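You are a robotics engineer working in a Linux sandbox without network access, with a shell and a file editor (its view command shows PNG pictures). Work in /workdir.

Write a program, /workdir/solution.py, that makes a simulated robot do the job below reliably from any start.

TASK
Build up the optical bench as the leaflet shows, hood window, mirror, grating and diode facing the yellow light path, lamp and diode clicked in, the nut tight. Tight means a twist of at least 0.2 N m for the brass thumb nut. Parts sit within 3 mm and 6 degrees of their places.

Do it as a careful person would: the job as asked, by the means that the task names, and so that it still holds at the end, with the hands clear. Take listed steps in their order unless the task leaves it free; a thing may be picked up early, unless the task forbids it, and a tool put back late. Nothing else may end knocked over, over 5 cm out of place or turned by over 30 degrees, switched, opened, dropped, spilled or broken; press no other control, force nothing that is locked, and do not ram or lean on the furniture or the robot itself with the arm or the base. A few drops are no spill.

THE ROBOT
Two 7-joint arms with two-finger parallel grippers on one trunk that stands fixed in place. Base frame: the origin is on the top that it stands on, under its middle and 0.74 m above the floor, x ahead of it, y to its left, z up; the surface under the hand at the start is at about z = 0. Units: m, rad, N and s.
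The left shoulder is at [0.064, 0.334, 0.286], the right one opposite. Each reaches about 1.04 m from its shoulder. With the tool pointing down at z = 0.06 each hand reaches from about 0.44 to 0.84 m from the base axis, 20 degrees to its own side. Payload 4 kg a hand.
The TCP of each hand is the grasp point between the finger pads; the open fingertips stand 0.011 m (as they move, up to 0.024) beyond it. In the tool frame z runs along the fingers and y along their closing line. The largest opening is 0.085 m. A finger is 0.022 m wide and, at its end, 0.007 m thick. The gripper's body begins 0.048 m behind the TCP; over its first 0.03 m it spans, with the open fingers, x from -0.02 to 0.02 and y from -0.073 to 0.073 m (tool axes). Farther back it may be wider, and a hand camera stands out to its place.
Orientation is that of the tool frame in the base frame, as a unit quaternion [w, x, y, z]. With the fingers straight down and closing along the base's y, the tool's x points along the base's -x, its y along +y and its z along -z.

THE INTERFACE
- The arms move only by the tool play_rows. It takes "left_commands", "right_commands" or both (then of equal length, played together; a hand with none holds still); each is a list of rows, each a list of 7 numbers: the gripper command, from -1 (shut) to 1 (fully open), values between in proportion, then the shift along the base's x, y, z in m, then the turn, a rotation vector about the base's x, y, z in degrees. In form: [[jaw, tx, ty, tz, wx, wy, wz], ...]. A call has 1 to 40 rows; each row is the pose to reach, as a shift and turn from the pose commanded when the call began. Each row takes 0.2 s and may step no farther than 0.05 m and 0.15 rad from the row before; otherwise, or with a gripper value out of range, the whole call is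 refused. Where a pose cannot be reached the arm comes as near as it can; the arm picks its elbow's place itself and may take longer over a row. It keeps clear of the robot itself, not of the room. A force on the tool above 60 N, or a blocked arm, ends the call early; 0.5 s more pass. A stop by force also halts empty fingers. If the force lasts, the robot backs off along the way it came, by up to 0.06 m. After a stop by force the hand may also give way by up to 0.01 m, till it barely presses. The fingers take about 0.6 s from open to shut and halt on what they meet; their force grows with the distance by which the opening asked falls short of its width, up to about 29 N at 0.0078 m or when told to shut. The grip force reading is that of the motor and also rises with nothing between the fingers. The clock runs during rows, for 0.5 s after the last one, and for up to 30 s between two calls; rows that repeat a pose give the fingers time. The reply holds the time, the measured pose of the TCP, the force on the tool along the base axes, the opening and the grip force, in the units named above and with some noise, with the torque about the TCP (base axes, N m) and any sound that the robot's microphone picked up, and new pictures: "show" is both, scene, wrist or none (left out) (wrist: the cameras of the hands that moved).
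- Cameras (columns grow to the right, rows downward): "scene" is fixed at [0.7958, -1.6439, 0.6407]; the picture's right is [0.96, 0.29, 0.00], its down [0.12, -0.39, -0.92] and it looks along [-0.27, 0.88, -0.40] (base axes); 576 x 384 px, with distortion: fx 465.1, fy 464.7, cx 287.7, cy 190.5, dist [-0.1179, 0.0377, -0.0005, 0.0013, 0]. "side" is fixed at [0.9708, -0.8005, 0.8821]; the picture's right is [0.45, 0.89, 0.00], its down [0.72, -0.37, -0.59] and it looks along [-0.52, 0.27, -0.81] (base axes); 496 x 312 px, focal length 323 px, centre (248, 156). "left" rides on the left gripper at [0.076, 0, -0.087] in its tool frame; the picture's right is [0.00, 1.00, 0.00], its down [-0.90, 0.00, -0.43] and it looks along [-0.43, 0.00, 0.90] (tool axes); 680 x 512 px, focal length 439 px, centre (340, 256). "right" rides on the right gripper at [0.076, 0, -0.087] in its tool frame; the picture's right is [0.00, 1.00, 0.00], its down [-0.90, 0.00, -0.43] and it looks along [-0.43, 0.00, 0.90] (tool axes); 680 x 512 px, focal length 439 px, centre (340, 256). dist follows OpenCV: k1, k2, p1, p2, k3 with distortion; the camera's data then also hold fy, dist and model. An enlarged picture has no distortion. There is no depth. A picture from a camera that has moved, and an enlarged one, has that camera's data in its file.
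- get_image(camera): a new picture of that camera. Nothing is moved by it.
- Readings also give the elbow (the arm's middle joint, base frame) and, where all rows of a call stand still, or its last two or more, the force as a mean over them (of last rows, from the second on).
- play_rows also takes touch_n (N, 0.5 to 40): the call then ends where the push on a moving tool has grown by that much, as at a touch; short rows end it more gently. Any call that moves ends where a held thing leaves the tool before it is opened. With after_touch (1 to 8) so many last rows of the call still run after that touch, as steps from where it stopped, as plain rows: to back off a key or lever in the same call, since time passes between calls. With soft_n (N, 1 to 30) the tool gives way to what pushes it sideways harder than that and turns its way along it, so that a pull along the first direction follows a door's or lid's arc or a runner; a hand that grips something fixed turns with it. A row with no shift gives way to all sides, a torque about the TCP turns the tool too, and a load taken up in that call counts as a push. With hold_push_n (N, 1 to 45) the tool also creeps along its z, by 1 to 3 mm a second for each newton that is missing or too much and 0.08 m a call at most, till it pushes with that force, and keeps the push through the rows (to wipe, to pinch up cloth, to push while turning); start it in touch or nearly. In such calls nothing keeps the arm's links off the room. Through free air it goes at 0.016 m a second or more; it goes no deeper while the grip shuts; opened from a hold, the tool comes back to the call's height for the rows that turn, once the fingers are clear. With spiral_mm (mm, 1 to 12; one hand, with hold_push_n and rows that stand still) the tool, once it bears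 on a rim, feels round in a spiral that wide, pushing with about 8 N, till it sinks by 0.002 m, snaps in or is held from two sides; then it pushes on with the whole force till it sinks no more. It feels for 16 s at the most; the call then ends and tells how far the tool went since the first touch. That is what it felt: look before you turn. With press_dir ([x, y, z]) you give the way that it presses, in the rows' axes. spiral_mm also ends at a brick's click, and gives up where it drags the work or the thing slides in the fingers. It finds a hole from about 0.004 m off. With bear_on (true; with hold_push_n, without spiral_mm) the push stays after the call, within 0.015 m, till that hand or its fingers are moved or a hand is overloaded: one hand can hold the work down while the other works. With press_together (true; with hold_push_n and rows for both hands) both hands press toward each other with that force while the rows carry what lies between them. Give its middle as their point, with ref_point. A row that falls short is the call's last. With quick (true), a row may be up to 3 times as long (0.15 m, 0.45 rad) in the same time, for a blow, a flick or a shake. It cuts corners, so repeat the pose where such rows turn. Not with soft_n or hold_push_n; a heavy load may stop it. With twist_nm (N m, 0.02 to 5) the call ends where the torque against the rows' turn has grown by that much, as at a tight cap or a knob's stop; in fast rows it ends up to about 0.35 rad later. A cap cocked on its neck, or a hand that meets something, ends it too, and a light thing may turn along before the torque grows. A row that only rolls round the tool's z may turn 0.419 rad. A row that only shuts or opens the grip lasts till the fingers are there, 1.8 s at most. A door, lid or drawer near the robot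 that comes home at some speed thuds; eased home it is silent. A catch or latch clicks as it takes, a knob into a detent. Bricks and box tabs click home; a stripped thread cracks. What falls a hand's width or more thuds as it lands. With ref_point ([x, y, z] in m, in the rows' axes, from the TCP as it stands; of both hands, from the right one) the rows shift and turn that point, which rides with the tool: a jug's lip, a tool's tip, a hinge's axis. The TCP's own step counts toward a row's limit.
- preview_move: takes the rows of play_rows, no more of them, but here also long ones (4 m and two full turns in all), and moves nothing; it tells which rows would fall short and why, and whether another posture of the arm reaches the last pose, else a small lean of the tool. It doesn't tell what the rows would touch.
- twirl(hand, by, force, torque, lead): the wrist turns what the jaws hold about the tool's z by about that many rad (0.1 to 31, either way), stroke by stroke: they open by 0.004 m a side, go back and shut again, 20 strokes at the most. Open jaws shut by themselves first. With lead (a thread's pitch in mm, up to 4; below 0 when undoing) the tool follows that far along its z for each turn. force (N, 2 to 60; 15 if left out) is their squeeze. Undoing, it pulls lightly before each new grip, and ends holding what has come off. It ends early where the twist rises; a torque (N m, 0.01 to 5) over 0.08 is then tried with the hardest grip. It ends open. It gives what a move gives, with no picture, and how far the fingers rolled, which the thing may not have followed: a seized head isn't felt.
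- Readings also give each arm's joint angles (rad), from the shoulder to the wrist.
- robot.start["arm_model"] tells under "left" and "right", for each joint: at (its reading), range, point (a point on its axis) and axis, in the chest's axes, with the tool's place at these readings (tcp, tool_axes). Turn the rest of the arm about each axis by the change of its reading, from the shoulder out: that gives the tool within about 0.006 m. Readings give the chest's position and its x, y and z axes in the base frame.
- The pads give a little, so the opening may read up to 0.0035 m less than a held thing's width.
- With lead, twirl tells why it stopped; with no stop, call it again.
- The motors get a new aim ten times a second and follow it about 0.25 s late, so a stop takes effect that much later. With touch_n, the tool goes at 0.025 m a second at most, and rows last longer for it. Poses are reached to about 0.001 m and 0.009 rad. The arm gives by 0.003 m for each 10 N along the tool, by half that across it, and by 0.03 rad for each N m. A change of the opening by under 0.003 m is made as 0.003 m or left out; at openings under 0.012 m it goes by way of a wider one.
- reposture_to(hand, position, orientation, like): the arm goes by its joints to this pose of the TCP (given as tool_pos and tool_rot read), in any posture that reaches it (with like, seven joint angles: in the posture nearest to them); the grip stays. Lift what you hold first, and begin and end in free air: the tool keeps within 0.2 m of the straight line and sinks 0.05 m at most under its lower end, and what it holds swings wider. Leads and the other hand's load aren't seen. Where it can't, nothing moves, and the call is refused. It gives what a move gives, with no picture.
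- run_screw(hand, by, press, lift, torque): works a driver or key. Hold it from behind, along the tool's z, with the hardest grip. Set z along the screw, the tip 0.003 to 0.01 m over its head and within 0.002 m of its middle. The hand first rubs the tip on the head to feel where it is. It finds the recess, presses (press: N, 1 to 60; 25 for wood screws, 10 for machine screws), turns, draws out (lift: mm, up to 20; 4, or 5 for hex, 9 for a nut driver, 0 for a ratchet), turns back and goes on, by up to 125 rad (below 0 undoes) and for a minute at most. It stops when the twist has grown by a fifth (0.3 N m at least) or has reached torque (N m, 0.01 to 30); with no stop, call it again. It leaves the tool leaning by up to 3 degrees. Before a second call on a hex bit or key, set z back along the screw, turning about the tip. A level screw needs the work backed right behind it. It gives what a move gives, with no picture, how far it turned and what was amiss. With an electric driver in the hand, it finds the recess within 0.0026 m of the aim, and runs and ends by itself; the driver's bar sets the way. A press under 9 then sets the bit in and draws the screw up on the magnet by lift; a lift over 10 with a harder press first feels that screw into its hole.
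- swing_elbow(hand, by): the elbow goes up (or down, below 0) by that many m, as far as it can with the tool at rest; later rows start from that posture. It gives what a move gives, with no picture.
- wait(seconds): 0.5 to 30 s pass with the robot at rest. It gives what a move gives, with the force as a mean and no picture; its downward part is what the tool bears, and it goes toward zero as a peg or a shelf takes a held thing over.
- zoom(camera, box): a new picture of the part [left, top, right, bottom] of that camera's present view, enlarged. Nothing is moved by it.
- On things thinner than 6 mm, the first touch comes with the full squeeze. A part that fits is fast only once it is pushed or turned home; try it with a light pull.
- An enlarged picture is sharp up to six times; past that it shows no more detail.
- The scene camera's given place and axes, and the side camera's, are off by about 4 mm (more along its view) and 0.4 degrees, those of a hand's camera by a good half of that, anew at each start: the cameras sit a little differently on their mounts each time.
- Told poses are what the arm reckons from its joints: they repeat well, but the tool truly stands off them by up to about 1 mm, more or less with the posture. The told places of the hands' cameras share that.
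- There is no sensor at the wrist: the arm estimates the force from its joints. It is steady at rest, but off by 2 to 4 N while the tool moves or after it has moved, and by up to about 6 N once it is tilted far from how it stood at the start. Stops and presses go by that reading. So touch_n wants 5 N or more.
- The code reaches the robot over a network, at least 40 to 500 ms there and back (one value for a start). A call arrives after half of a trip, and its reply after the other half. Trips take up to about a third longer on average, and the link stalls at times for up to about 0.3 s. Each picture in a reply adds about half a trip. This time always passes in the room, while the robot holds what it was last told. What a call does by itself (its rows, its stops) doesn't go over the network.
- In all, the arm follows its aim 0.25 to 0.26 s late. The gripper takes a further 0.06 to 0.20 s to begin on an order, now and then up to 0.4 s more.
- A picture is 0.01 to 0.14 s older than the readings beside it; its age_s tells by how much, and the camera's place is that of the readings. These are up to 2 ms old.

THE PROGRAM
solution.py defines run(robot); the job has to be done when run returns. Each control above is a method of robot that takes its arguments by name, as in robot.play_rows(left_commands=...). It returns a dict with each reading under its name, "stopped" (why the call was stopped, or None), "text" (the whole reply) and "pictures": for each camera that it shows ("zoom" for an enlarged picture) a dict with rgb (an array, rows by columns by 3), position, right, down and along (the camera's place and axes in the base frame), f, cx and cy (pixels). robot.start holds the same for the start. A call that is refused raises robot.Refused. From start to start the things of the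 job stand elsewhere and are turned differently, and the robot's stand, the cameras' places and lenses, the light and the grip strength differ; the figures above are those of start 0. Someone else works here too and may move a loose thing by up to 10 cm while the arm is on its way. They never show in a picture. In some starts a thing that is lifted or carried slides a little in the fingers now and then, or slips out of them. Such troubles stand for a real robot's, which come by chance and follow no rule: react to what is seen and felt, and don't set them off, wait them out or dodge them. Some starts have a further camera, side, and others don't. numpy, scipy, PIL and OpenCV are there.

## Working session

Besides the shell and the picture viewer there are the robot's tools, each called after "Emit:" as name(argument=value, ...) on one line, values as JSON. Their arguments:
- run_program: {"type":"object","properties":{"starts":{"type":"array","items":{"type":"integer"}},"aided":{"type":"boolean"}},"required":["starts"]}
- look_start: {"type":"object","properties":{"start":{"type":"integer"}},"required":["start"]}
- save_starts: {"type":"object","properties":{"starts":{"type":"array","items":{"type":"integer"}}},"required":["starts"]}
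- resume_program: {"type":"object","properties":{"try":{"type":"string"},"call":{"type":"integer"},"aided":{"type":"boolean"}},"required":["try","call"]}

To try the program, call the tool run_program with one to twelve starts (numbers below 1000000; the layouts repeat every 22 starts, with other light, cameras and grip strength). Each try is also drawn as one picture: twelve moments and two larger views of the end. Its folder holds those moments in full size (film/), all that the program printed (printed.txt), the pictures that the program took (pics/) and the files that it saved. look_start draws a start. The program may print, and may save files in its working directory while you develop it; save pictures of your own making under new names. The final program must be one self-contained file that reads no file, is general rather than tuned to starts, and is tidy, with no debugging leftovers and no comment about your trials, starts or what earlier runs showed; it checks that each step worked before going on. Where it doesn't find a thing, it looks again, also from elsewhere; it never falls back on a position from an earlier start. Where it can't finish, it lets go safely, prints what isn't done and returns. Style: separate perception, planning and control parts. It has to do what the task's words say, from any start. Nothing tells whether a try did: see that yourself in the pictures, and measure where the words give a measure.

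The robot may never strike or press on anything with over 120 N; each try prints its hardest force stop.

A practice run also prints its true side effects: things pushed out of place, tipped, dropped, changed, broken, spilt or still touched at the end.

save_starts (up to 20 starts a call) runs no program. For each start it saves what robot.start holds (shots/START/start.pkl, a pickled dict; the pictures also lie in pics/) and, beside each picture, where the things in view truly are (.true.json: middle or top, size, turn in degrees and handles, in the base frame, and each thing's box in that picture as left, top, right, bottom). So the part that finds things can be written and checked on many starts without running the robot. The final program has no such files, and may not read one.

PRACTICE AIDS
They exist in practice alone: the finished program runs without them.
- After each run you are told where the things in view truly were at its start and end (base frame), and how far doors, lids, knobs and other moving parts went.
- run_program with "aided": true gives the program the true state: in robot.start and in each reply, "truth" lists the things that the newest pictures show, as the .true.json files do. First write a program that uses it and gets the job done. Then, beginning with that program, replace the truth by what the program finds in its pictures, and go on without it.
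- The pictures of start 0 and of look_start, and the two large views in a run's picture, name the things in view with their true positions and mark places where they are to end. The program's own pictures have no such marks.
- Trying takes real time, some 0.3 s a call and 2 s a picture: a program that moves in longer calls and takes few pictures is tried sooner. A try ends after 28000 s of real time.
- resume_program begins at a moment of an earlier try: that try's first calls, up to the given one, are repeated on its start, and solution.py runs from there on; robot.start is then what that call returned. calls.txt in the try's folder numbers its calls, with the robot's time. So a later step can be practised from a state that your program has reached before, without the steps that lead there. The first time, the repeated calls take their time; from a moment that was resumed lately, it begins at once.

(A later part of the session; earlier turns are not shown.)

View /tmp/a.png

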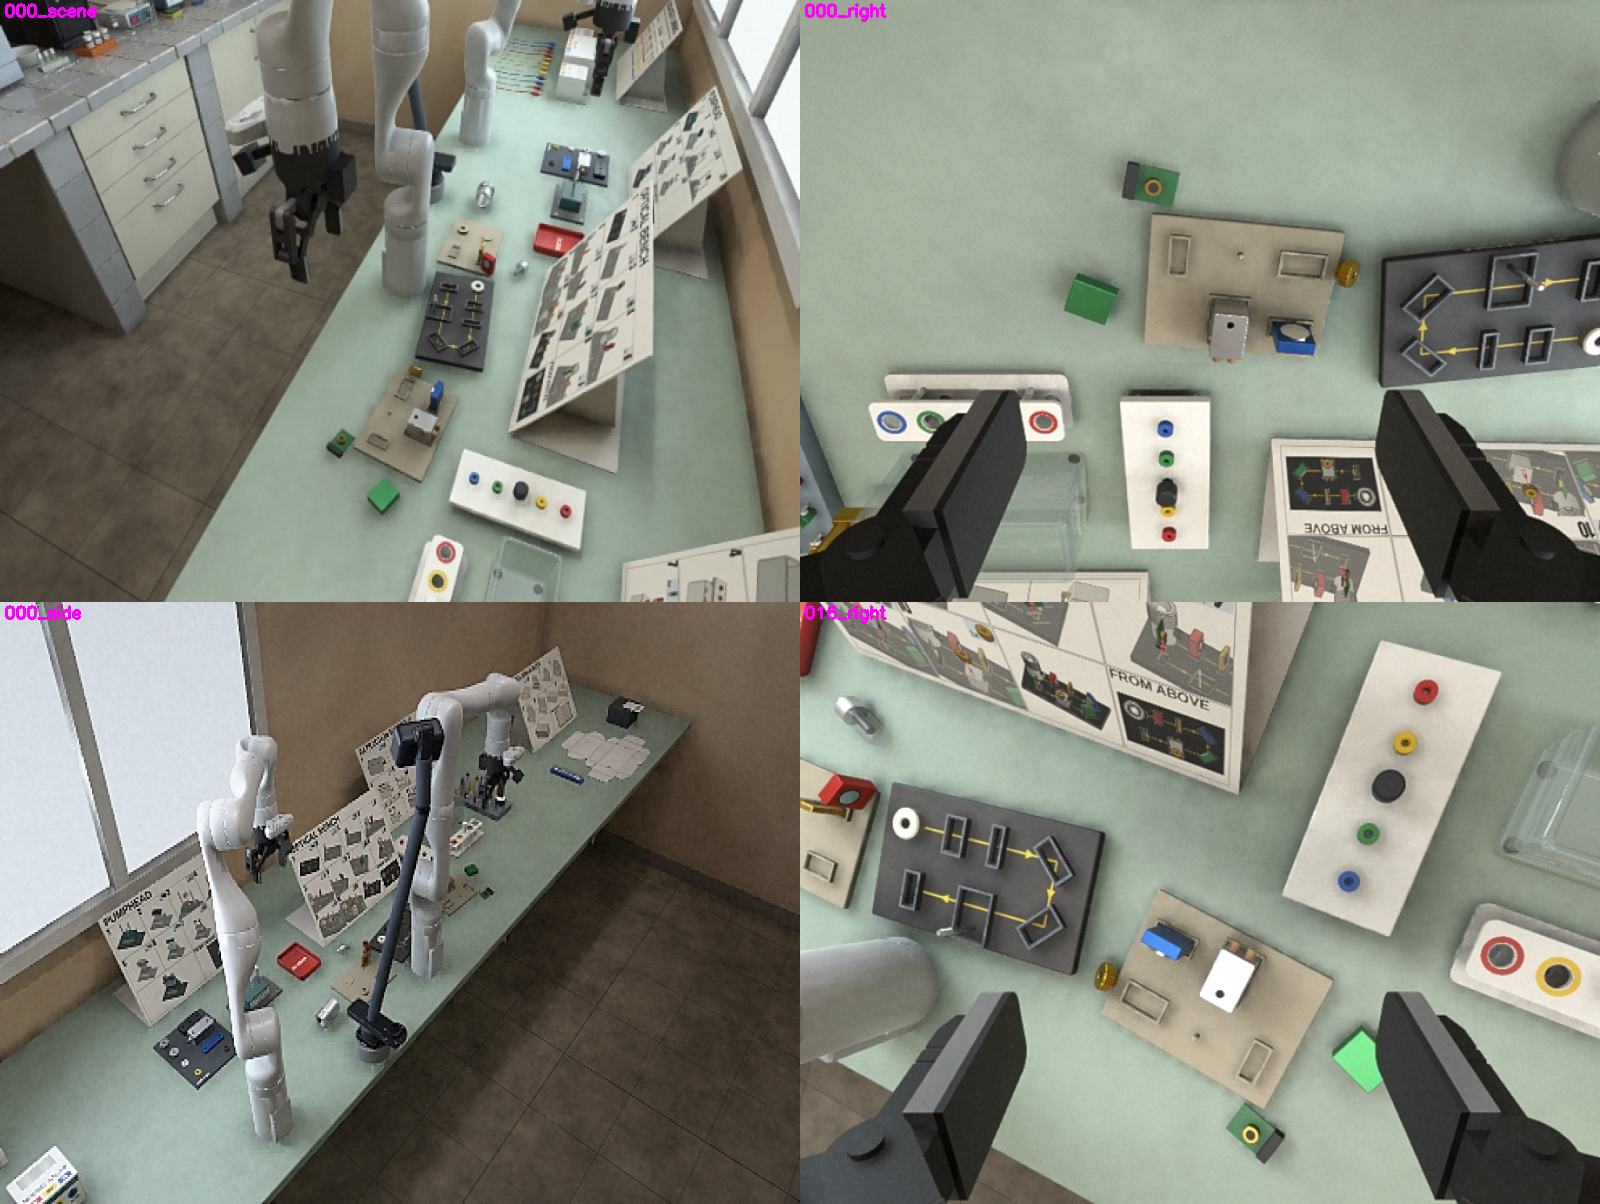

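```bash
cd /workdir; wc -l dev/src/*.py dev/*.py; cat dev/src/00_head.py dev/src/10_shape.py
```

```text
   127 dev/src/00_head.py
   213 dev/src/10_shape.py
   192 dev/src/20_things.py
    44 dev/src/22_parts.py
   287 dev/src/30_view.py
    70 dev/src/32_bench.py
   183 dev/src/34_search.py
    69 dev/src/36_space.py
   152 dev/src/38_scene.py
   102 dev/src/40_limb.py
   118 dev/src/42_grasp.py
   299 dev/src/44_plan.py
    86 dev/src/50_arm.py
   299 dev/src/60_job.py
     4 dev/build.py
    44 dev/data.py
   114 dev/dims.py
    10 dev/fitbench.py
    72 dev/fitdims.py
    23 dev/fitparts.py
    21 dev/initparts.py
    11 dev/lib.py
   122 dev/log.py
    14 dev/mont.py
    11 dev/off.py
   115 dev/old_view.py
    18 dev/ortho.py
    14 dev/replay.py
     6 dev/show.py
    20 dev/x1.py
    18 dev/x2.py
    37 dev/x3.py
    19 dev/x4.py
    53 dev/x5.py
    33 dev/x6.py
    14 dev/x7.py
    38 dev/xkin.py
    54 dev/xlib.py
  3126 total
"""Builds up the optical bench as its leaflet shows.

The file has five parts: geometry helpers, the shapes of the things, perception
(pictures to poses and an obstacle map), planning (postures, views, grasps and
regrasps) and control (arm motions and the steps of the job).  Lengths are in
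metres, except in the shape tables, which are in millimetres.  A pose is a 4 x 4
matrix; most functions also take stacks of them.
"""
import collections
import contextlib
import functools
import itertools
import re

import cv2
import numpy as np
from scipy import ndimage, sparse
from scipy.sparse.csgraph import dijkstra
from scipy.spatial import ConvexHull
from scipy.spatial.transform import Rotation

MM = 1e-3
X, Y, Z = np.eye(3)


# ======================================================================================
# Geometry
# ======================================================================================

def unit(v):
    v = np.asarray(v, float)
    return v / np.maximum(np.linalg.norm(v, axis=-1, keepdims=True), 1e-12)


def dot(a, b):
    return np.einsum("...i,...i->...", a, b)


def cross(a, b):
    return np.stack([a[..., 1] * b[..., 2] - a[..., 2] * b[..., 1],
                     a[..., 2] * b[..., 0] - a[..., 0] * b[..., 2],
                     a[..., 0] * b[..., 1] - a[..., 1] * b[..., 0]], -1)


def about(axis, angle):
    """Rotation matrices about the coordinate axis 0, 1 or 2."""
    c, s = np.cos(angle), np.sin(angle)
    i, j = (axis + 1) % 3, (axis + 2) % 3
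    R = np.zeros(np.shape(angle) + (3, 3))
    R[..., axis, axis] = 1
    R[..., i, i], R[..., j, j], R[..., i, j], R[..., j, i] = c, c, -s, s
    return R


def spin(vector):
    """Rotation matrices of rotation vectors."""
    vector = np.asarray(vector, float)
    return Rotation.from_rotvec(vector.reshape(-1, 3)).as_matrix().reshape(vector.shape + (3,))


def spin_of(R):
    """Rotation vectors of rotation matrices."""
    return Rotation.from_matrix(R.reshape(-1, 3, 3)).as_rotvec().reshape(R.shape[:-1])


def pose(R=np.eye(3), t=(0, 0, 0)):
    R, t = np.asarray(R, float), np.asarray(t, float)
    T = np.zeros(np.broadcast_shapes(R.shape[:-2], t.shape[:-1]) + (4, 4))
    T[..., :3, :3], T[..., :3, 3], T[..., 3, 3] = R, t, 1
    return T


def rot(T):
    return T[..., :3, :3]


def pos(T):
    return T[..., :3, 3]


def transposed(R):
    return np.swapaxes(R, -1, -2)


def inverse(T):
    back = transposed(rot(T))
    return pose(back, -(back @ pos(T)[..., None])[..., 0])


def carry(T, points):
    """The points (n x 3) of a frame as they lie when that frame is at the poses T."""
    return points @ transposed(rot(T)) + pos(T)[..., None, :]


def shifted(T, shift):
    return pose(rot(T), pos(T) + shift)


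def turned(T, vector, centre):
    """The poses T turned by rotation vectors about a point."""
    R = spin(vector)
    return pose(R @ rot(T), (R @ (pos(T) - centre)[..., None])[..., 0] + centre)


def angle_between(A, B):
    """The angle of the turn that takes the rotations A to the rotations B."""
    return np.arccos(np.clip((np.einsum("...ij,...ij->...", A, B) - 1) / 2, -1, 1))


def apart(A, B):
    """How far poses lie apart, a turn counting by the sweep of a hand."""
    return np.linalg.norm(pos(A) - pos(B), axis=-1) + 0.1 * angle_between(rot(A), rot(B))


def blend(A, B, share):
    """Poses on the straight way from A to B."""
    share = np.asarray(share, float)[..., None]
    return pose(spin(share * spin_of(rot(B) @ rot(A).T)) @ rot(A), pos(A) + share * (pos(B) - pos(A)))


def heading(angle):
    return np.stack([np.cos(angle), np.sin(angle), np.zeros(np.shape(angle))], -1)


def grid(*axes):
    """All combinations of the given values, one in each row."""
    return np.stack(np.meshgrid(*axes, indexing="ij"), -1).reshape(-1, len(axes))


# ======================================================================================
# Shapes
# ======================================================================================

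LABELS = ("table", "floor", "tan", "dark", "grey", "red", "blue", "green", "brass", "copper", "other")
GROUND = ("table", "tan")
# How well each kind of surface goes with each label of a pixel.
SURFACES = {
    "tan":     (-1.0, -0.3, 1.0, -0.2, -0.3, -0.5, -0.5, -0.5, -0.5, -0.2, -0.2),
    "dark":    (-1.0, -0.2, -1.0, 1.0, 0.3, -0.5, -0.5, -0.5, -0.4, -0.3, 0.0),
    "metal":   (-0.6, -0.3, -0.6, 0.3, 0.8, -0.8, -0.8, -0.8, -0.8, -0.2, 0.0),
    "mirroring": (0.2, 0.1, 0.2, 0.2, 0.4, 0.0, 0.0, 0.0, 0.0, 0.0, 0.1),
    "hole":    (0.0, 0.3, 0.0, 1.0, 0.1, -0.3, -0.3, -0.3, -0.3, 0.0, 0.0),
    "red":     (-1.0, -0.5, -1.0, -0.2, -0.4, 1.0, -0.5, -0.5, -0.4, 0.0, -0.1),
    "blue":    (-1.0, -0.5, -1.0, -0.2, -0.4, -0.5, 1.0, -0.5, -0.5, -0.5, -0.1),
    "green":   (-1.0, -0.5, -1.0, -0.2, -0.4, -0.5, -0.5, 1.0, -0.5, -0.5, -0.1),
    "brass":   (-1.0, -0.3, -0.8, -0.2, -0.4, -0.4, -0.5, -0.5, 1.0, 0.2, 0.0),
    "copper":  (-1.0, 0.8, 0.0, 0.0, -0.2, 0.5, -0.5, -0.5, 0.5, 2.0, 0.0),
    "glass":   (-0.1, 0.0, -0.1, 0.3, 0.4, -0.3, -0.3, -0.3, -0.3, 0.0, 0.2),
    "rainbow": (-0.5, 0.3, -0.3, 0.3, 0.3, 1.2, 1.2, 0.1, 1.2, 0.8, 0.8)}
COLOURS, AGREEMENT = tuple(SURFACES), np.array(list(SURFACES.values()), np.float32)


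def frame(x=0, y=0, z=0, axis=Z, yaw=0):
    """A frame for the shape tables: origin in mm, the way that its z points, yaw in degrees."""
    axis = np.asarray(axis, float)
    tip = cross(Z, axis)
    R = spin(unit(tip) * np.arccos(axis[2])) if tip.any() else np.diag([1, axis[2], axis[2]])
    return pose(about(2, np.radians(yaw)) @ R, np.array([x, y, z]) * MM)


class Solid:
    """A box or a cylinder along z, given by its middle frame and its half sizes."""

    def __init__(self, T, half, is_round, opaque=True):
        self.T, self.half, self.is_round, self.opaque = T, np.asarray(half, float), is_round, opaque
        rim = heading(np.arange(24) * np.pi / 12)
        self.corners = carry(T, self.half * (np.vstack([rim - Z, rim + Z]) if is_round else grid(*[(-1, 1)] * 3)))

    def distance(self, points):
        """Signed distance of points from the surface."""
        local = np.abs((points - pos(self.T)) @ rot(self.T))
        if self.is_round:
            gap = np.stack([np.hypot(local[..., 0], local[..., 1]), local[..., 2]], -1) - self.half[1:]
        else:
            gap = local - self.half
        return np.linalg.norm(np.maximum(gap, 0), axis=-1) + np.minimum(gap.max(-1), 0)

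    def blocks(self, points, ways, lengths, shrink):
        """Whether rays of these lengths from the points pass through the solid, made smaller by shrink."""
        o, d = (points - pos(self.T)) @ rot(self.T), ways @ rot(self.T)
        half = np.maximum(self.half - shrink, 0.3 * self.half)
        near, far = 0.0, lengths
        for k in (2,) if self.is_round else (0, 1, 2):
            rate = 1 / np.where(np.abs(d[..., k]) < 1e-9, 1e-9, d[..., k])
            middle, reach = -o[..., k] * rate, half[k] * np.abs(rate)
            near, far = np.maximum(near, middle - reach), np.minimum(far, middle + reach)
        if self.is_round:
            a = d[..., 0] ** 2 + d[..., 1] ** 2 + 1e-12
            middle = -(o[..., 0] * d[..., 0] + o[..., 1] * d[..., 1]) / a
            square = middle ** 2 - (o[..., 0] ** 2 + o[..., 1] ** 2 - half[0] ** 2) / a
            reach = np.where(square > 0, np.sqrt(np.abs(square)), -1)
            near, far = np.maximum(near, middle - reach), np.minimum(far, middle + reach)
        return near < far


class Field:
    """Distances from a body, tabled on a grid."""

    def __init__(self, values, origin, cell):
        self.values, self.origin, self.cell = values.astype(np.float32), origin, cell

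    def at(self, points):
        place = (points - self.origin) / self.cell
        within = np.clip(place, 0, np.array(self.values.shape) - 1)
        near = ndimage.map_coordinates(self.values, within.reshape(-1, 3).T, order=1).reshape(points.shape[:-1])
        beyond = np.sqrt(dot(place - within, place - within)) * self.cell
        return np.where(beyond > 0, np.hypot(near, beyond), near)


class Shape:
    """A rigid thing, as solids, coloured surface samples and samples of the edges that pictures show.

    An edge sample has a middle, a tangent, the normals of its two faces and the radius by which it
    is rounded.  The outline of a cylinder is an edge with no faces.
    """

    def __init__(self, edge_step=4.0, skin_step=2.5):
        self.edge_step, self.skin_step = edge_step, skin_step
        self.solids, self._edges, self._skin, self._paint = [], [], [], []
        self.middle, self.reach = np.zeros(3), np.inf

    def _add_edges(self, T, middle, tangent, first, second, radius, length, weight):
        n = len(middle)
        ways = [np.broadcast_to(v, (n, 3)) @ rot(T).T for v in (tangent, first, second)]
        self._edges.append(np.column_stack(
            [carry(T, middle * MM), *ways, np.tile([radius * MM, length * MM, weight], (n, 1))]))

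    def _add_skin(self, T, points, normals, area, colour):
        n = len(points)
        self._skin.append(np.column_stack(
            [carry(T, points * MM), np.broadcast_to(normals, (n, 3)) @ rot(T).T,
             np.broadcast_to(area, n) * MM * MM, np.full(n, COLOURS.index(colour))]))

    @staticmethod
    def _spread(length, step, least=1):
        n = max(least, int(length / step + 0.61))
        return (np.arange(n) + 0.5) / n

    def line(self, a, b, first=Z, second=Z, radius=0.0, at=frame(), weight=1.0):
        a, b = np.asarray(a, float), np.asarray(b, float)
        length = np.linalg.norm(b - a)
        share = self._spread(length, self.edge_step)
        self._add_edges(at, a + share[:, None] * (b - a), unit(b - a), first, second, radius,
                        length / len(share), weight)

    def circle(self, r, h=0.0, first=(0, 1), second=(0, 1), at=frame(), weight=1.0):
        """A round edge; the normals of its faces are given as (outward, upward)."""
        out = heading(2 * np.pi * self._spread(2 * np.pi * r, self.edge_step, 10))
        self._add_edges(at, r * out + h * Z, cross(Z, out), first[0] * out + first[1] * Z,
                        second[0] * out + second[1] * Z, 0.0, 2 * np.pi * r / len(out), weight)

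    def box(self, x, y, z, colour, radius=0.0, at=frame(), weight=1.0):
        """A box; the radius of its edges may be given for each of their three directions."""
        low, high = np.array([x, y, z], float).T
        half, axes = (high - low) / 2, np.eye(3)
        T = at @ frame(*(low + high) / 2)
        self.solids.append(Solid(T, half * MM, False))
        for k, radius in enumerate(np.broadcast_to(radius, 3)):
            i, j = (k + 1) % 3, (k + 2) % 3
            for si, sj in itertools.product((-1, 1), repeat=2):
                corner = si * (half[i] - radius) * axes[i] + sj * (half[j] - radius) * axes[j]
                reach = (half[k] - radius) * axes[k]
                if weight:
                    self.line(corner - reach, corner + reach, si * axes[i], sj * axes[j], radius, T, weight)
            uv = grid(*[2 * self._spread(2 * half[m], self.skin_step) - 1 for m in (i, j)])
            face = uv[:, :1] * half[i] * axes[i] + uv[:, 1:] * half[j] * axes[j]
            for side in (-1, 1):
                self._add_skin(T, face + side * half[k] * axes[k], side * axes[k],
                               4 * half[i] * half[j] / len(uv), colour)

    def lathe(self, profile, colour, at=frame(), weight=1.0, opaque=True):
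        """A turned body; the profile (radius, height) runs out along its bottom, up, and in along its top."""
        profile = np.array(profile, float)
        runs = np.diff(profile, axis=0)
        normals = unit(runs[:, ::-1] * [1, -1])
        for k, (r, h) in enumerate(profile):
            if r > 0 and weight:
                self.circle(r, h, normals[max(k - 1, 0)], normals[min(k, len(runs) - 1)], at, weight)
        for (r, h), run, normal in zip(profile, runs, normals):
            length = np.linalg.norm(run)
            shares = self._spread(length, self.skin_step)
            for share in shares:
                ring = r + share * run[0]
                out = heading(2 * np.pi * self._spread(2 * np.pi * ring, self.skin_step, 4))
                self._add_skin(at, ring * out + (h + share * run[1]) * Z, normal[0] * out + normal[1] * Z,
                               2 * np.pi * ring * length / len(shares) / len(out), colour)
            if run[1] > 0:
                width = r + min(run[0], 0) if abs(run[0]) < 2 else r + run[0] / 2
                self.solids.append(Solid(at @ frame(z=h + run[1] / 2), np.array([width, width, run[1] / 2]) * MM,
                                         True, opaque))
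            if run[1] > 0 and run[0] == 0 and weight:
                self.line(h * Z, (h + run[1]) * Z, 0 * Z, 0 * Z, r, at, weight)
                self.line((h + run[1]) * Z, h * Z, 0 * Z, 0 * Z, r, at, weight)

    def disc(self, r, colour, at, weight=1.0):
        """A round spot on a face."""
        self.circle(r, at=at, weight=weight)
        self._paint.append((Solid(at, np.array([r, r, 0.7]) * MM, True), colour))

    def patch(self, u, v, colour, at, weight=1.0):
        """A rectangular spot on a face, u by v in size."""
        corners = np.array([[-u, -v, 0], [u, -v, 0], [u, v, 0], [-u, v, 0]]) / 2
        for k in range(4 if weight else 0):
            self.line(corners[k - 1], corners[k], at=at, weight=weight)
        self._paint.append((Solid(at, np.array([u / 2, v / 2, 0.7]) * MM, False), colour))

    def done(self):
        """Drops the samples that lie inside and gathers the rest in arrays."""
        edges, skin = np.vstack(self._edges or [np.zeros((0, 15))]), np.vstack(self._skin)
        skin = skin[self.distance(skin[:, :3] + 0.3 * MM * skin[:, 3:6]) > 0]
        for spot, colour in self._paint:
            skin[spot.distance(skin[:, :3]) < 0, 7] = COLOURS.index(colour)
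        self.points, self.normals, self.areas, self.colours = skin[:, :3], skin[:, 3:6], skin[:, 6], skin[:, 7].astype(int)
        self.edge, self.tangent, self.first, self.second = (edges[:, k:k + 3] for k in (0, 3, 6, 9))
        self.radius, self.length, self.weight = edges[:, 12:].T
        self.outward = unit(self.first + self.second)
        self.is_outline = ~self.outward.any(1)
        corners = np.vstack([solid.corners for solid in self.solids])
        self.corners = corners[ConvexHull(corners).vertices]
        self.middle = (self.corners.min(0) + self.corners.max(0)) / 2
        self.reach = np.linalg.norm(self.corners - self.middle, axis=1).max()
        self.order = np.random.default_rng(0).permutation(len(skin))
        return self

    def distance(self, points):
        return functools.reduce(np.minimum, (s.distance(points) for s in self.solids))

    def hides(self, points, ways, lengths=np.inf):
        hidden = np.zeros(points.shape[:-1], bool)
        for solid in self.solids:
            if solid.opaque:
                hidden |= solid.blocks(points, ways, lengths, 0.45 * MM)
        return hidden

    def field(self):
        low, high = self.corners.min(0) - 16 * MM, self.corners.max(0) + 18 * MM
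        axes = [np.arange(a, b, 2 * MM) for a, b in zip(low, high)]
        values = self.distance(grid(*axes).astype(np.float32))
        return Field(values.reshape([len(a) for a in axes]), low, 2 * MM)
```

```bash
cd /workdir; cat dev/src/20_things.py dev/src/22_parts.py
```

```text
# ======================================================================================
# The things: bench, caddies, parts and hand
# ======================================================================================

PLATE, RIM = 15, 23
LIGHT_PATH = ((-82, 32), (78, 32), (78, -30), (-66, -30))
POCKETS = {"lens": (-28, 32, 0, 14, 30), "slit": (18, 32, 0, 6, 32), "mirror": (78, 32, -135, 12, 34),
           "grating": (78, -30, 135, 16, 34), "diode": (-66, -30, 0, 10, 30), "cell": (6, -38, 0, 30, 44)}
SOCKET, STUD = (-82, 32), (6, -50)


def add_pocket(shape, place, floor, rim, colour, mouth=1.9, wall=4.1):
    """Four walls round a foot; the place gives its x, y, yaw and two sizes."""
    x, y, yaw, u, v = place
    for at, u, v in ((frame(x, y, yaw=yaw + turn), *size) for turn, size in
                     ((0, (u, v)), (90, (v, u)), (180, (u, v)), (270, (v, u)))):
        shape.box((u / 2 + mouth - 1, u / 2 + wall), (-v / 2 - wall, v / 2 + wall), (floor, rim), colour, at=at, weight=0)
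        for out in (mouth, wall):
            shape.line((u / 2 + out, -v / 2 - out, rim), (u / 2 + out, v / 2 + out, rim), at=at)


def add_posts(shape):
    """The lamp's socket and the stud."""
    shape.lathe([(15, PLATE), (15, 23.5), (13.6, 25), (5.2, 25)], "metal", frame(*SOCKET))
    shape.lathe([(2.85, PLATE), (2.85, 61.2), (2.1, 62), (0, 62)], "metal", frame(*STUD))
    return shape


def bench_shape():
    shape = add_posts(Shape(4, 6))
    shape.box((-115, 115), (-68, 68), (3, PLATE), "dark", 3, weight=0.4)
    for place in POCKETS.values():
        add_pocket(shape, place, PLATE, RIM, "dark")
    for side in (-0.95, 0.95):
        for a, b in ((-66, -42), (-14, 8), (28, 45)):
            shape.line((a, 32 + side, PLATE + 0.1), (b, 32 + side, PLATE + 0.1))
        for a, b in ((-54, -36), (-24, -16), (-8, 20), (28, 62)):
            shape.line((a, -30 + side, PLATE + 0.1), (b, -30 + side, PLATE + 0.1))
    return shape.done()


def caddy_shape(pockets, bosses):
    shape = Shape(3, 6)
    shape.box((-85, 85), (-65, 65), (0, 8), "tan", 1.5, weight=0.5)
    for place in pockets:
        add_pocket(shape, place, 8, 14, "tan", 1.6, 4)
    for x, y, r, top, hole in bosses:
        shape.lathe([(r, 8), (r, top), (hole, top)], "tan", frame(x, y))
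    return shape.done()


def lens_shape():
    shape = Shape(2)
    shape.box((-7, 7), (-15, 15), (0, 40), "red", 1.1)
    for side in (-1, 1):
        shape.disc(11.2, "dark", frame(side * 7.5, 0, 24, side * X))
        shape.disc(8.5, "glass", frame(side * 7.6, 0, 24, side * X))
    return shape.done()


def slit_shape():
    shape = Shape(2)
    shape.box((-3, 3), (-16, 16), (0, 40), "brass", 1.0)
    for side in (-1, 1):
        shape.patch(20, 14, "dark", frame(side * 3.2, 0, 24, side * X))
    return shape.done()


def mirror_shape():
    shape = Shape(2)
    shape.box((-6, 6), (-17, 17), (0, 40), "blue", 1.2)
    shape.lathe([(12.8, 0), (12.8, 2.9), (0, 2.9)], "metal", frame(6, 0, 24, X))
    shape.disc(12.8, "glass", frame(8.9, 0, 24, X), weight=0)
    return shape.done()


def grating_shape():
    shape = Shape(2)
    shape.box((-8, 8), (-17, 17), (0, 40), "green", 1.1)
    shape.box((8, 10.9), (-13, 13), (11, 37), "rainbow")
    return shape.done()


def add_eye(shape):
    shape.lathe([(7, 1), (7, 8.9), (0, 8.9)], "brass", frame(0, 0, 24, X))
    shape.disc(4.5, "dark", frame(8.9, 0, 24, X))
    return shape


def diode_shape():
    shape = add_eye(Shape(2, 2))
    shape.box((-5, 5), (-15, 15), (0, 10), "dark", 1.0)
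    shape.box((-1.1, 1), (-15, 15), (10, 44), "green")
    return shape.done()


def cell_shape():
    shape = Shape(2)
    shape.box((-15, 15), (-22, 22), (0, 34), "metal", (0.7, 0.7, 2.5))
    shape.disc(3.6, "dark", frame(0, -12, 34))
    shape.disc(3.6, "dark", frame(0, -12, 0, -Z))
    for side in (-1, 1):
        shape.disc(7, "copper", frame(side * 15.6, 8, 24, side * X))
        shape.disc(1.8, "dark", frame(side * 15.6, 8, 24, side * X))
        shape.lathe([(3.9, 0), (3.9, 9), (0, 9)], "copper", frame(side * 7, 22, 24, Y))
    return shape.done()


def hood_shape():
    shape = Shape(3, 3)
    shape.lathe([(17.3, 0), (20, 0), (20, 38)], "metal", weight=0)
    shape.lathe([(20, 38), (20, 66), (0, 66)], "metal", weight=0)
    shape.circle(17.3, 0, (0, -1), (0, -1))
    shape.circle(20, 0, (0, -1), (1, 0))
    for a, b in ((0, 38), (38, 0)):
        shape.line(a * Z, b * Z, 0 * Z, 0 * Z, 20)
    for z in range(38, 63, 6):
        shape.lathe([(20, z), (22.7, z), (22.7, z + 2.7), (20, z + 2.7)], "metal", weight=0)
        shape.circle(22.7, z, (0, -1), (1, 0), weight=0.6 if z == 38 else 0.25)
        shape.circle(22.7, z + 2.7, (1, 0), (0, 1), weight=1.0 if z == 62 else 0.25)
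    shape.circle(19.8, 66, weight=0.2)
    shape.disc(15.6, "hole", frame(z=66), weight=1.5)
    shape.lathe([(0, 0), (17.3, 0)], "hole", weight=0)
    shape.lathe([(8, 18.5), (8, 28.3), (7.3, 29), (0, 29)], "dark", frame(0, 0, 24, X), weight=2)
    shape.disc(5, "glass", frame(29, 0, 24, X))
    return shape.done()


def lamp_shape():
    shape = Shape(2)
    shape.lathe([(0, 0), (3.9, 0), (5, 1.1), (5, 9.4), (13, 9.4), (13, 22), (12, 23), (11, 23)], "metal")
    shape.lathe([(4.9, 23), (4.9, 44.7), (0, 44.7)], "metal")
    shape.lathe([(11, 23), (11, 50.5), (8, 56), (0, 56)], "glass", weight=0.5, opaque=False)
    return shape.done()


def nut_shape():
    shape = Shape(1.5, 1.8)
    shape.lathe([(4.2, 0), (7.6, 0), (7.6, 5.3), (12.6, 5.3), (12.6, 14.2), (11.9, 15), (3.7, 15)], "brass")
    shape.circle(3.7, 15, weight=1.5)
    return shape.done()


class Hand:
    """The gripper with its camera and the wrist at one opening, in the tool frame."""

    PAD_HALF, PAD_LENGTH = 11 * MM, 37.5 * MM
    WIDEST = 85.2 * MM

    def __init__(self, opening):
        face, swing = opening / 2 / MM, np.arcsin((opening / 2 / MM - 5.5) / 57.5)
        tip = 57.5 * np.cos(swing) - 33
        knuckle = np.array([face + 7.2, tip - 45])
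        heel = knuckle + (18.4, -7)
        crank = np.array([30.6, -84]) + 31.8 * heading(0.57 - swing)[:2]
        pad = [(x, face + 3.5, z, 3.5) for x in (-7.5, 0, 7.5) for z in tip - np.linspace(3.5, 34, 6)]
        pad += [(x, face + y, tip - 0.8, 0.8) for x in (-10.2, 10.2) for y in (0.8, 6.2)]
        links = [(x, face + 8, z, 5) for x in (-3.5, 3.5) for z in tip - np.array([12, 20, 28, 36])]
        links += [(x, *p, 8.5) for x in (-6, 6) for p in (knuckle + (3, 0), *np.linspace(heel, crank, 5))]
        links += [(x, *p, 8) for x in (-12.5, 12.5) for p in np.linspace(knuckle, (12.7, -77.6), 5)[:3]]
        finger = np.array(pad + links)
        body = [(0, y, z, 20) for y in (-22, 0, 22) for z in (-67, -85)] + [(0, 0, -115, 41), (0, 0, -142, 41)]
        body += [(-42, 0, z, 22) for z in (-92, -108)] + [(82, 0, -97, 22), (55, 0, -115, 12)]
        body += [(62, y, -152, 22) for y in (-30, 0, 30)] + [(0, 0, z, 40) for z in (-180, -220, -260)]
        balls = np.vstack([finger, finger * (1, -1, 1, 1), body]) * MM
        self.tip, self.centres, self.radii = tip * MM, balls[:, :3], balls[:, 3]
        self.is_finger = np.arange(len(balls)) < 2 * len(finger)
        self.shape = Shape(skin_step=1000)
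        for side in (frame(), frame(yaw=180)):
            self.shape.box((-11.8, 11.8), (face - 0.3, face + 8), (tip - 38, tip + 0.8), "dark", at=side, weight=0)
            self.shape.box((-9, 9), (face + 7, face + 14), (tip - 45, tip - 3), "dark", at=side, weight=0)
            for a, b, half in ((knuckle, heel, 15), (heel, crank, 15), (knuckle, np.array([12.7, -77.6]), 21)):
                at = side @ frame(0, *a, unit([0, *(b - a)]))
                self.shape.box((-half, half), (-8, 8), (-8, np.linalg.norm(b - a) + 8), "dark", at=at, weight=0)
        self.shape.box((-20, 20), (-42, 42), (-100, -46), "dark", weight=0)


@functools.lru_cache(None)
def hand_at(millimetres):
    return Hand(millimetres * MM)


def hand_for(opening):
    return hand_at(round(opening / MM * 2) / 2)


BENCH, POSTS = bench_shape(), add_posts(Shape()).done()
CADDIES = (caddy_shape([(45, 32, 90, 6, 32), (45, -32, 90, 14, 30)], [(-35, 30, 13.4, 12, 0), (-35, -34, 13.6, 18, 5.6)]),
           caddy_shape([(-52, 32, 90, 12, 34), (-52, -32, 90, 16, 34), (8, 30, 0, 30, 44), (58, -30, 0, 10, 30)],
                       [(4, -36, 2, 17, 0)]))


class Part:
    """A part of the job.

    labels:  the labels of the pixels that give it away
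    enough:  the merit from which a fit of its shape counts
    seat:    its pose in the bench's frame
    entry:   how far above the seat it first meets the bench or another part, in mm
    twins:   how many turns about its z leave it the same
    axes:    the lines along which the fingers may close on it
    downs:   the directions in its frame that point down where it stands steadily on the table
    step:    how far apart the grasps that are tried on it lie, in mm
    """

    def __init__(self, name, shape, labels, enough, seat, entry, twins=1, axes=(X, Y, Z), downs=(-Z, X, -X, Y, -Y), step=3):
        self.name, self.shape, self.labels, self.enough = name, shape, labels, enough
        self.seat, self.entry, self.holds = seat, entry * MM, [(shape, axis, step) for axis in axes]
        self.twins = pose(about(2, np.arange(twins) * 2 * np.pi / twins))
        self.is_round = twins > 2
        turns = [rot(frame(axis=-unit(down))).T for down in downs]
        self.rests = np.array([pose(R, -(R @ shape.middle) * (1, 1, 0) - (shape.corners @ R[2]).min() * Z) for R in turns])


def pocket_seat(name):
    x, y, yaw = POCKETS[name][:3]
    return frame(x, y, PLATE, yaw=yaw)


FAN = heading(np.radians(np.arange(0, 180, 15)))
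METAL = ("grey", "dark", "copper", "floor")
# In the order of the leaflet's steps.
PARTS = LAMP, HOOD, LENS, SLIT, MIRROR, GRATING, DIODE, CELL, NUT = (
    Part("lamp", lamp_shape(), METAL, 0.24, frame(*SOCKET, PLATE + 0.6), 10, 24, [Y], [(1, 0, 0.07)], 1.5),
    Part("hood", hood_shape(), METAL, 0.35, frame(*SOCKET, PLATE), 56, 1, FAN,
         [-Z, (0.52, 0.85, -0.07), (0.52, -0.85, -0.07)], 4),
    Part("lens", lens_shape(), ("red",), 0.5, pocket_seat("lens"), 8, 2),
    Part("slit", slit_shape(), ("brass",), 0.45, pocket_seat("slit"), 8, 2),
    Part("mirror", mirror_shape(), ("blue",), 0.5, pocket_seat("mirror"), 8),
    Part("grating", grating_shape(), ("green",), 0.55, pocket_seat("grating"), 8),
    Part("diode", diode_shape(), ("green",), 0.55, pocket_seat("diode"), 8, 1, [X, Y], [-Z, (-1, 0, 0.11), Y, -Y], 2),
    Part("cell", cell_shape(), METAL, 0.38, pocket_seat("cell"), 47, downs=[-Z, X, -X, -Y]),
    Part("nut", nut_shape(), ("brass",), 0.42, frame(*STUD, 49), 13, 24, [Y, Z], [-Z, X], 1.5))
DIODE.holds += [(add_eye(Shape(2, 1)).done(), axis, 1) for axis in FAN[:, [2, 0, 1]]]
```

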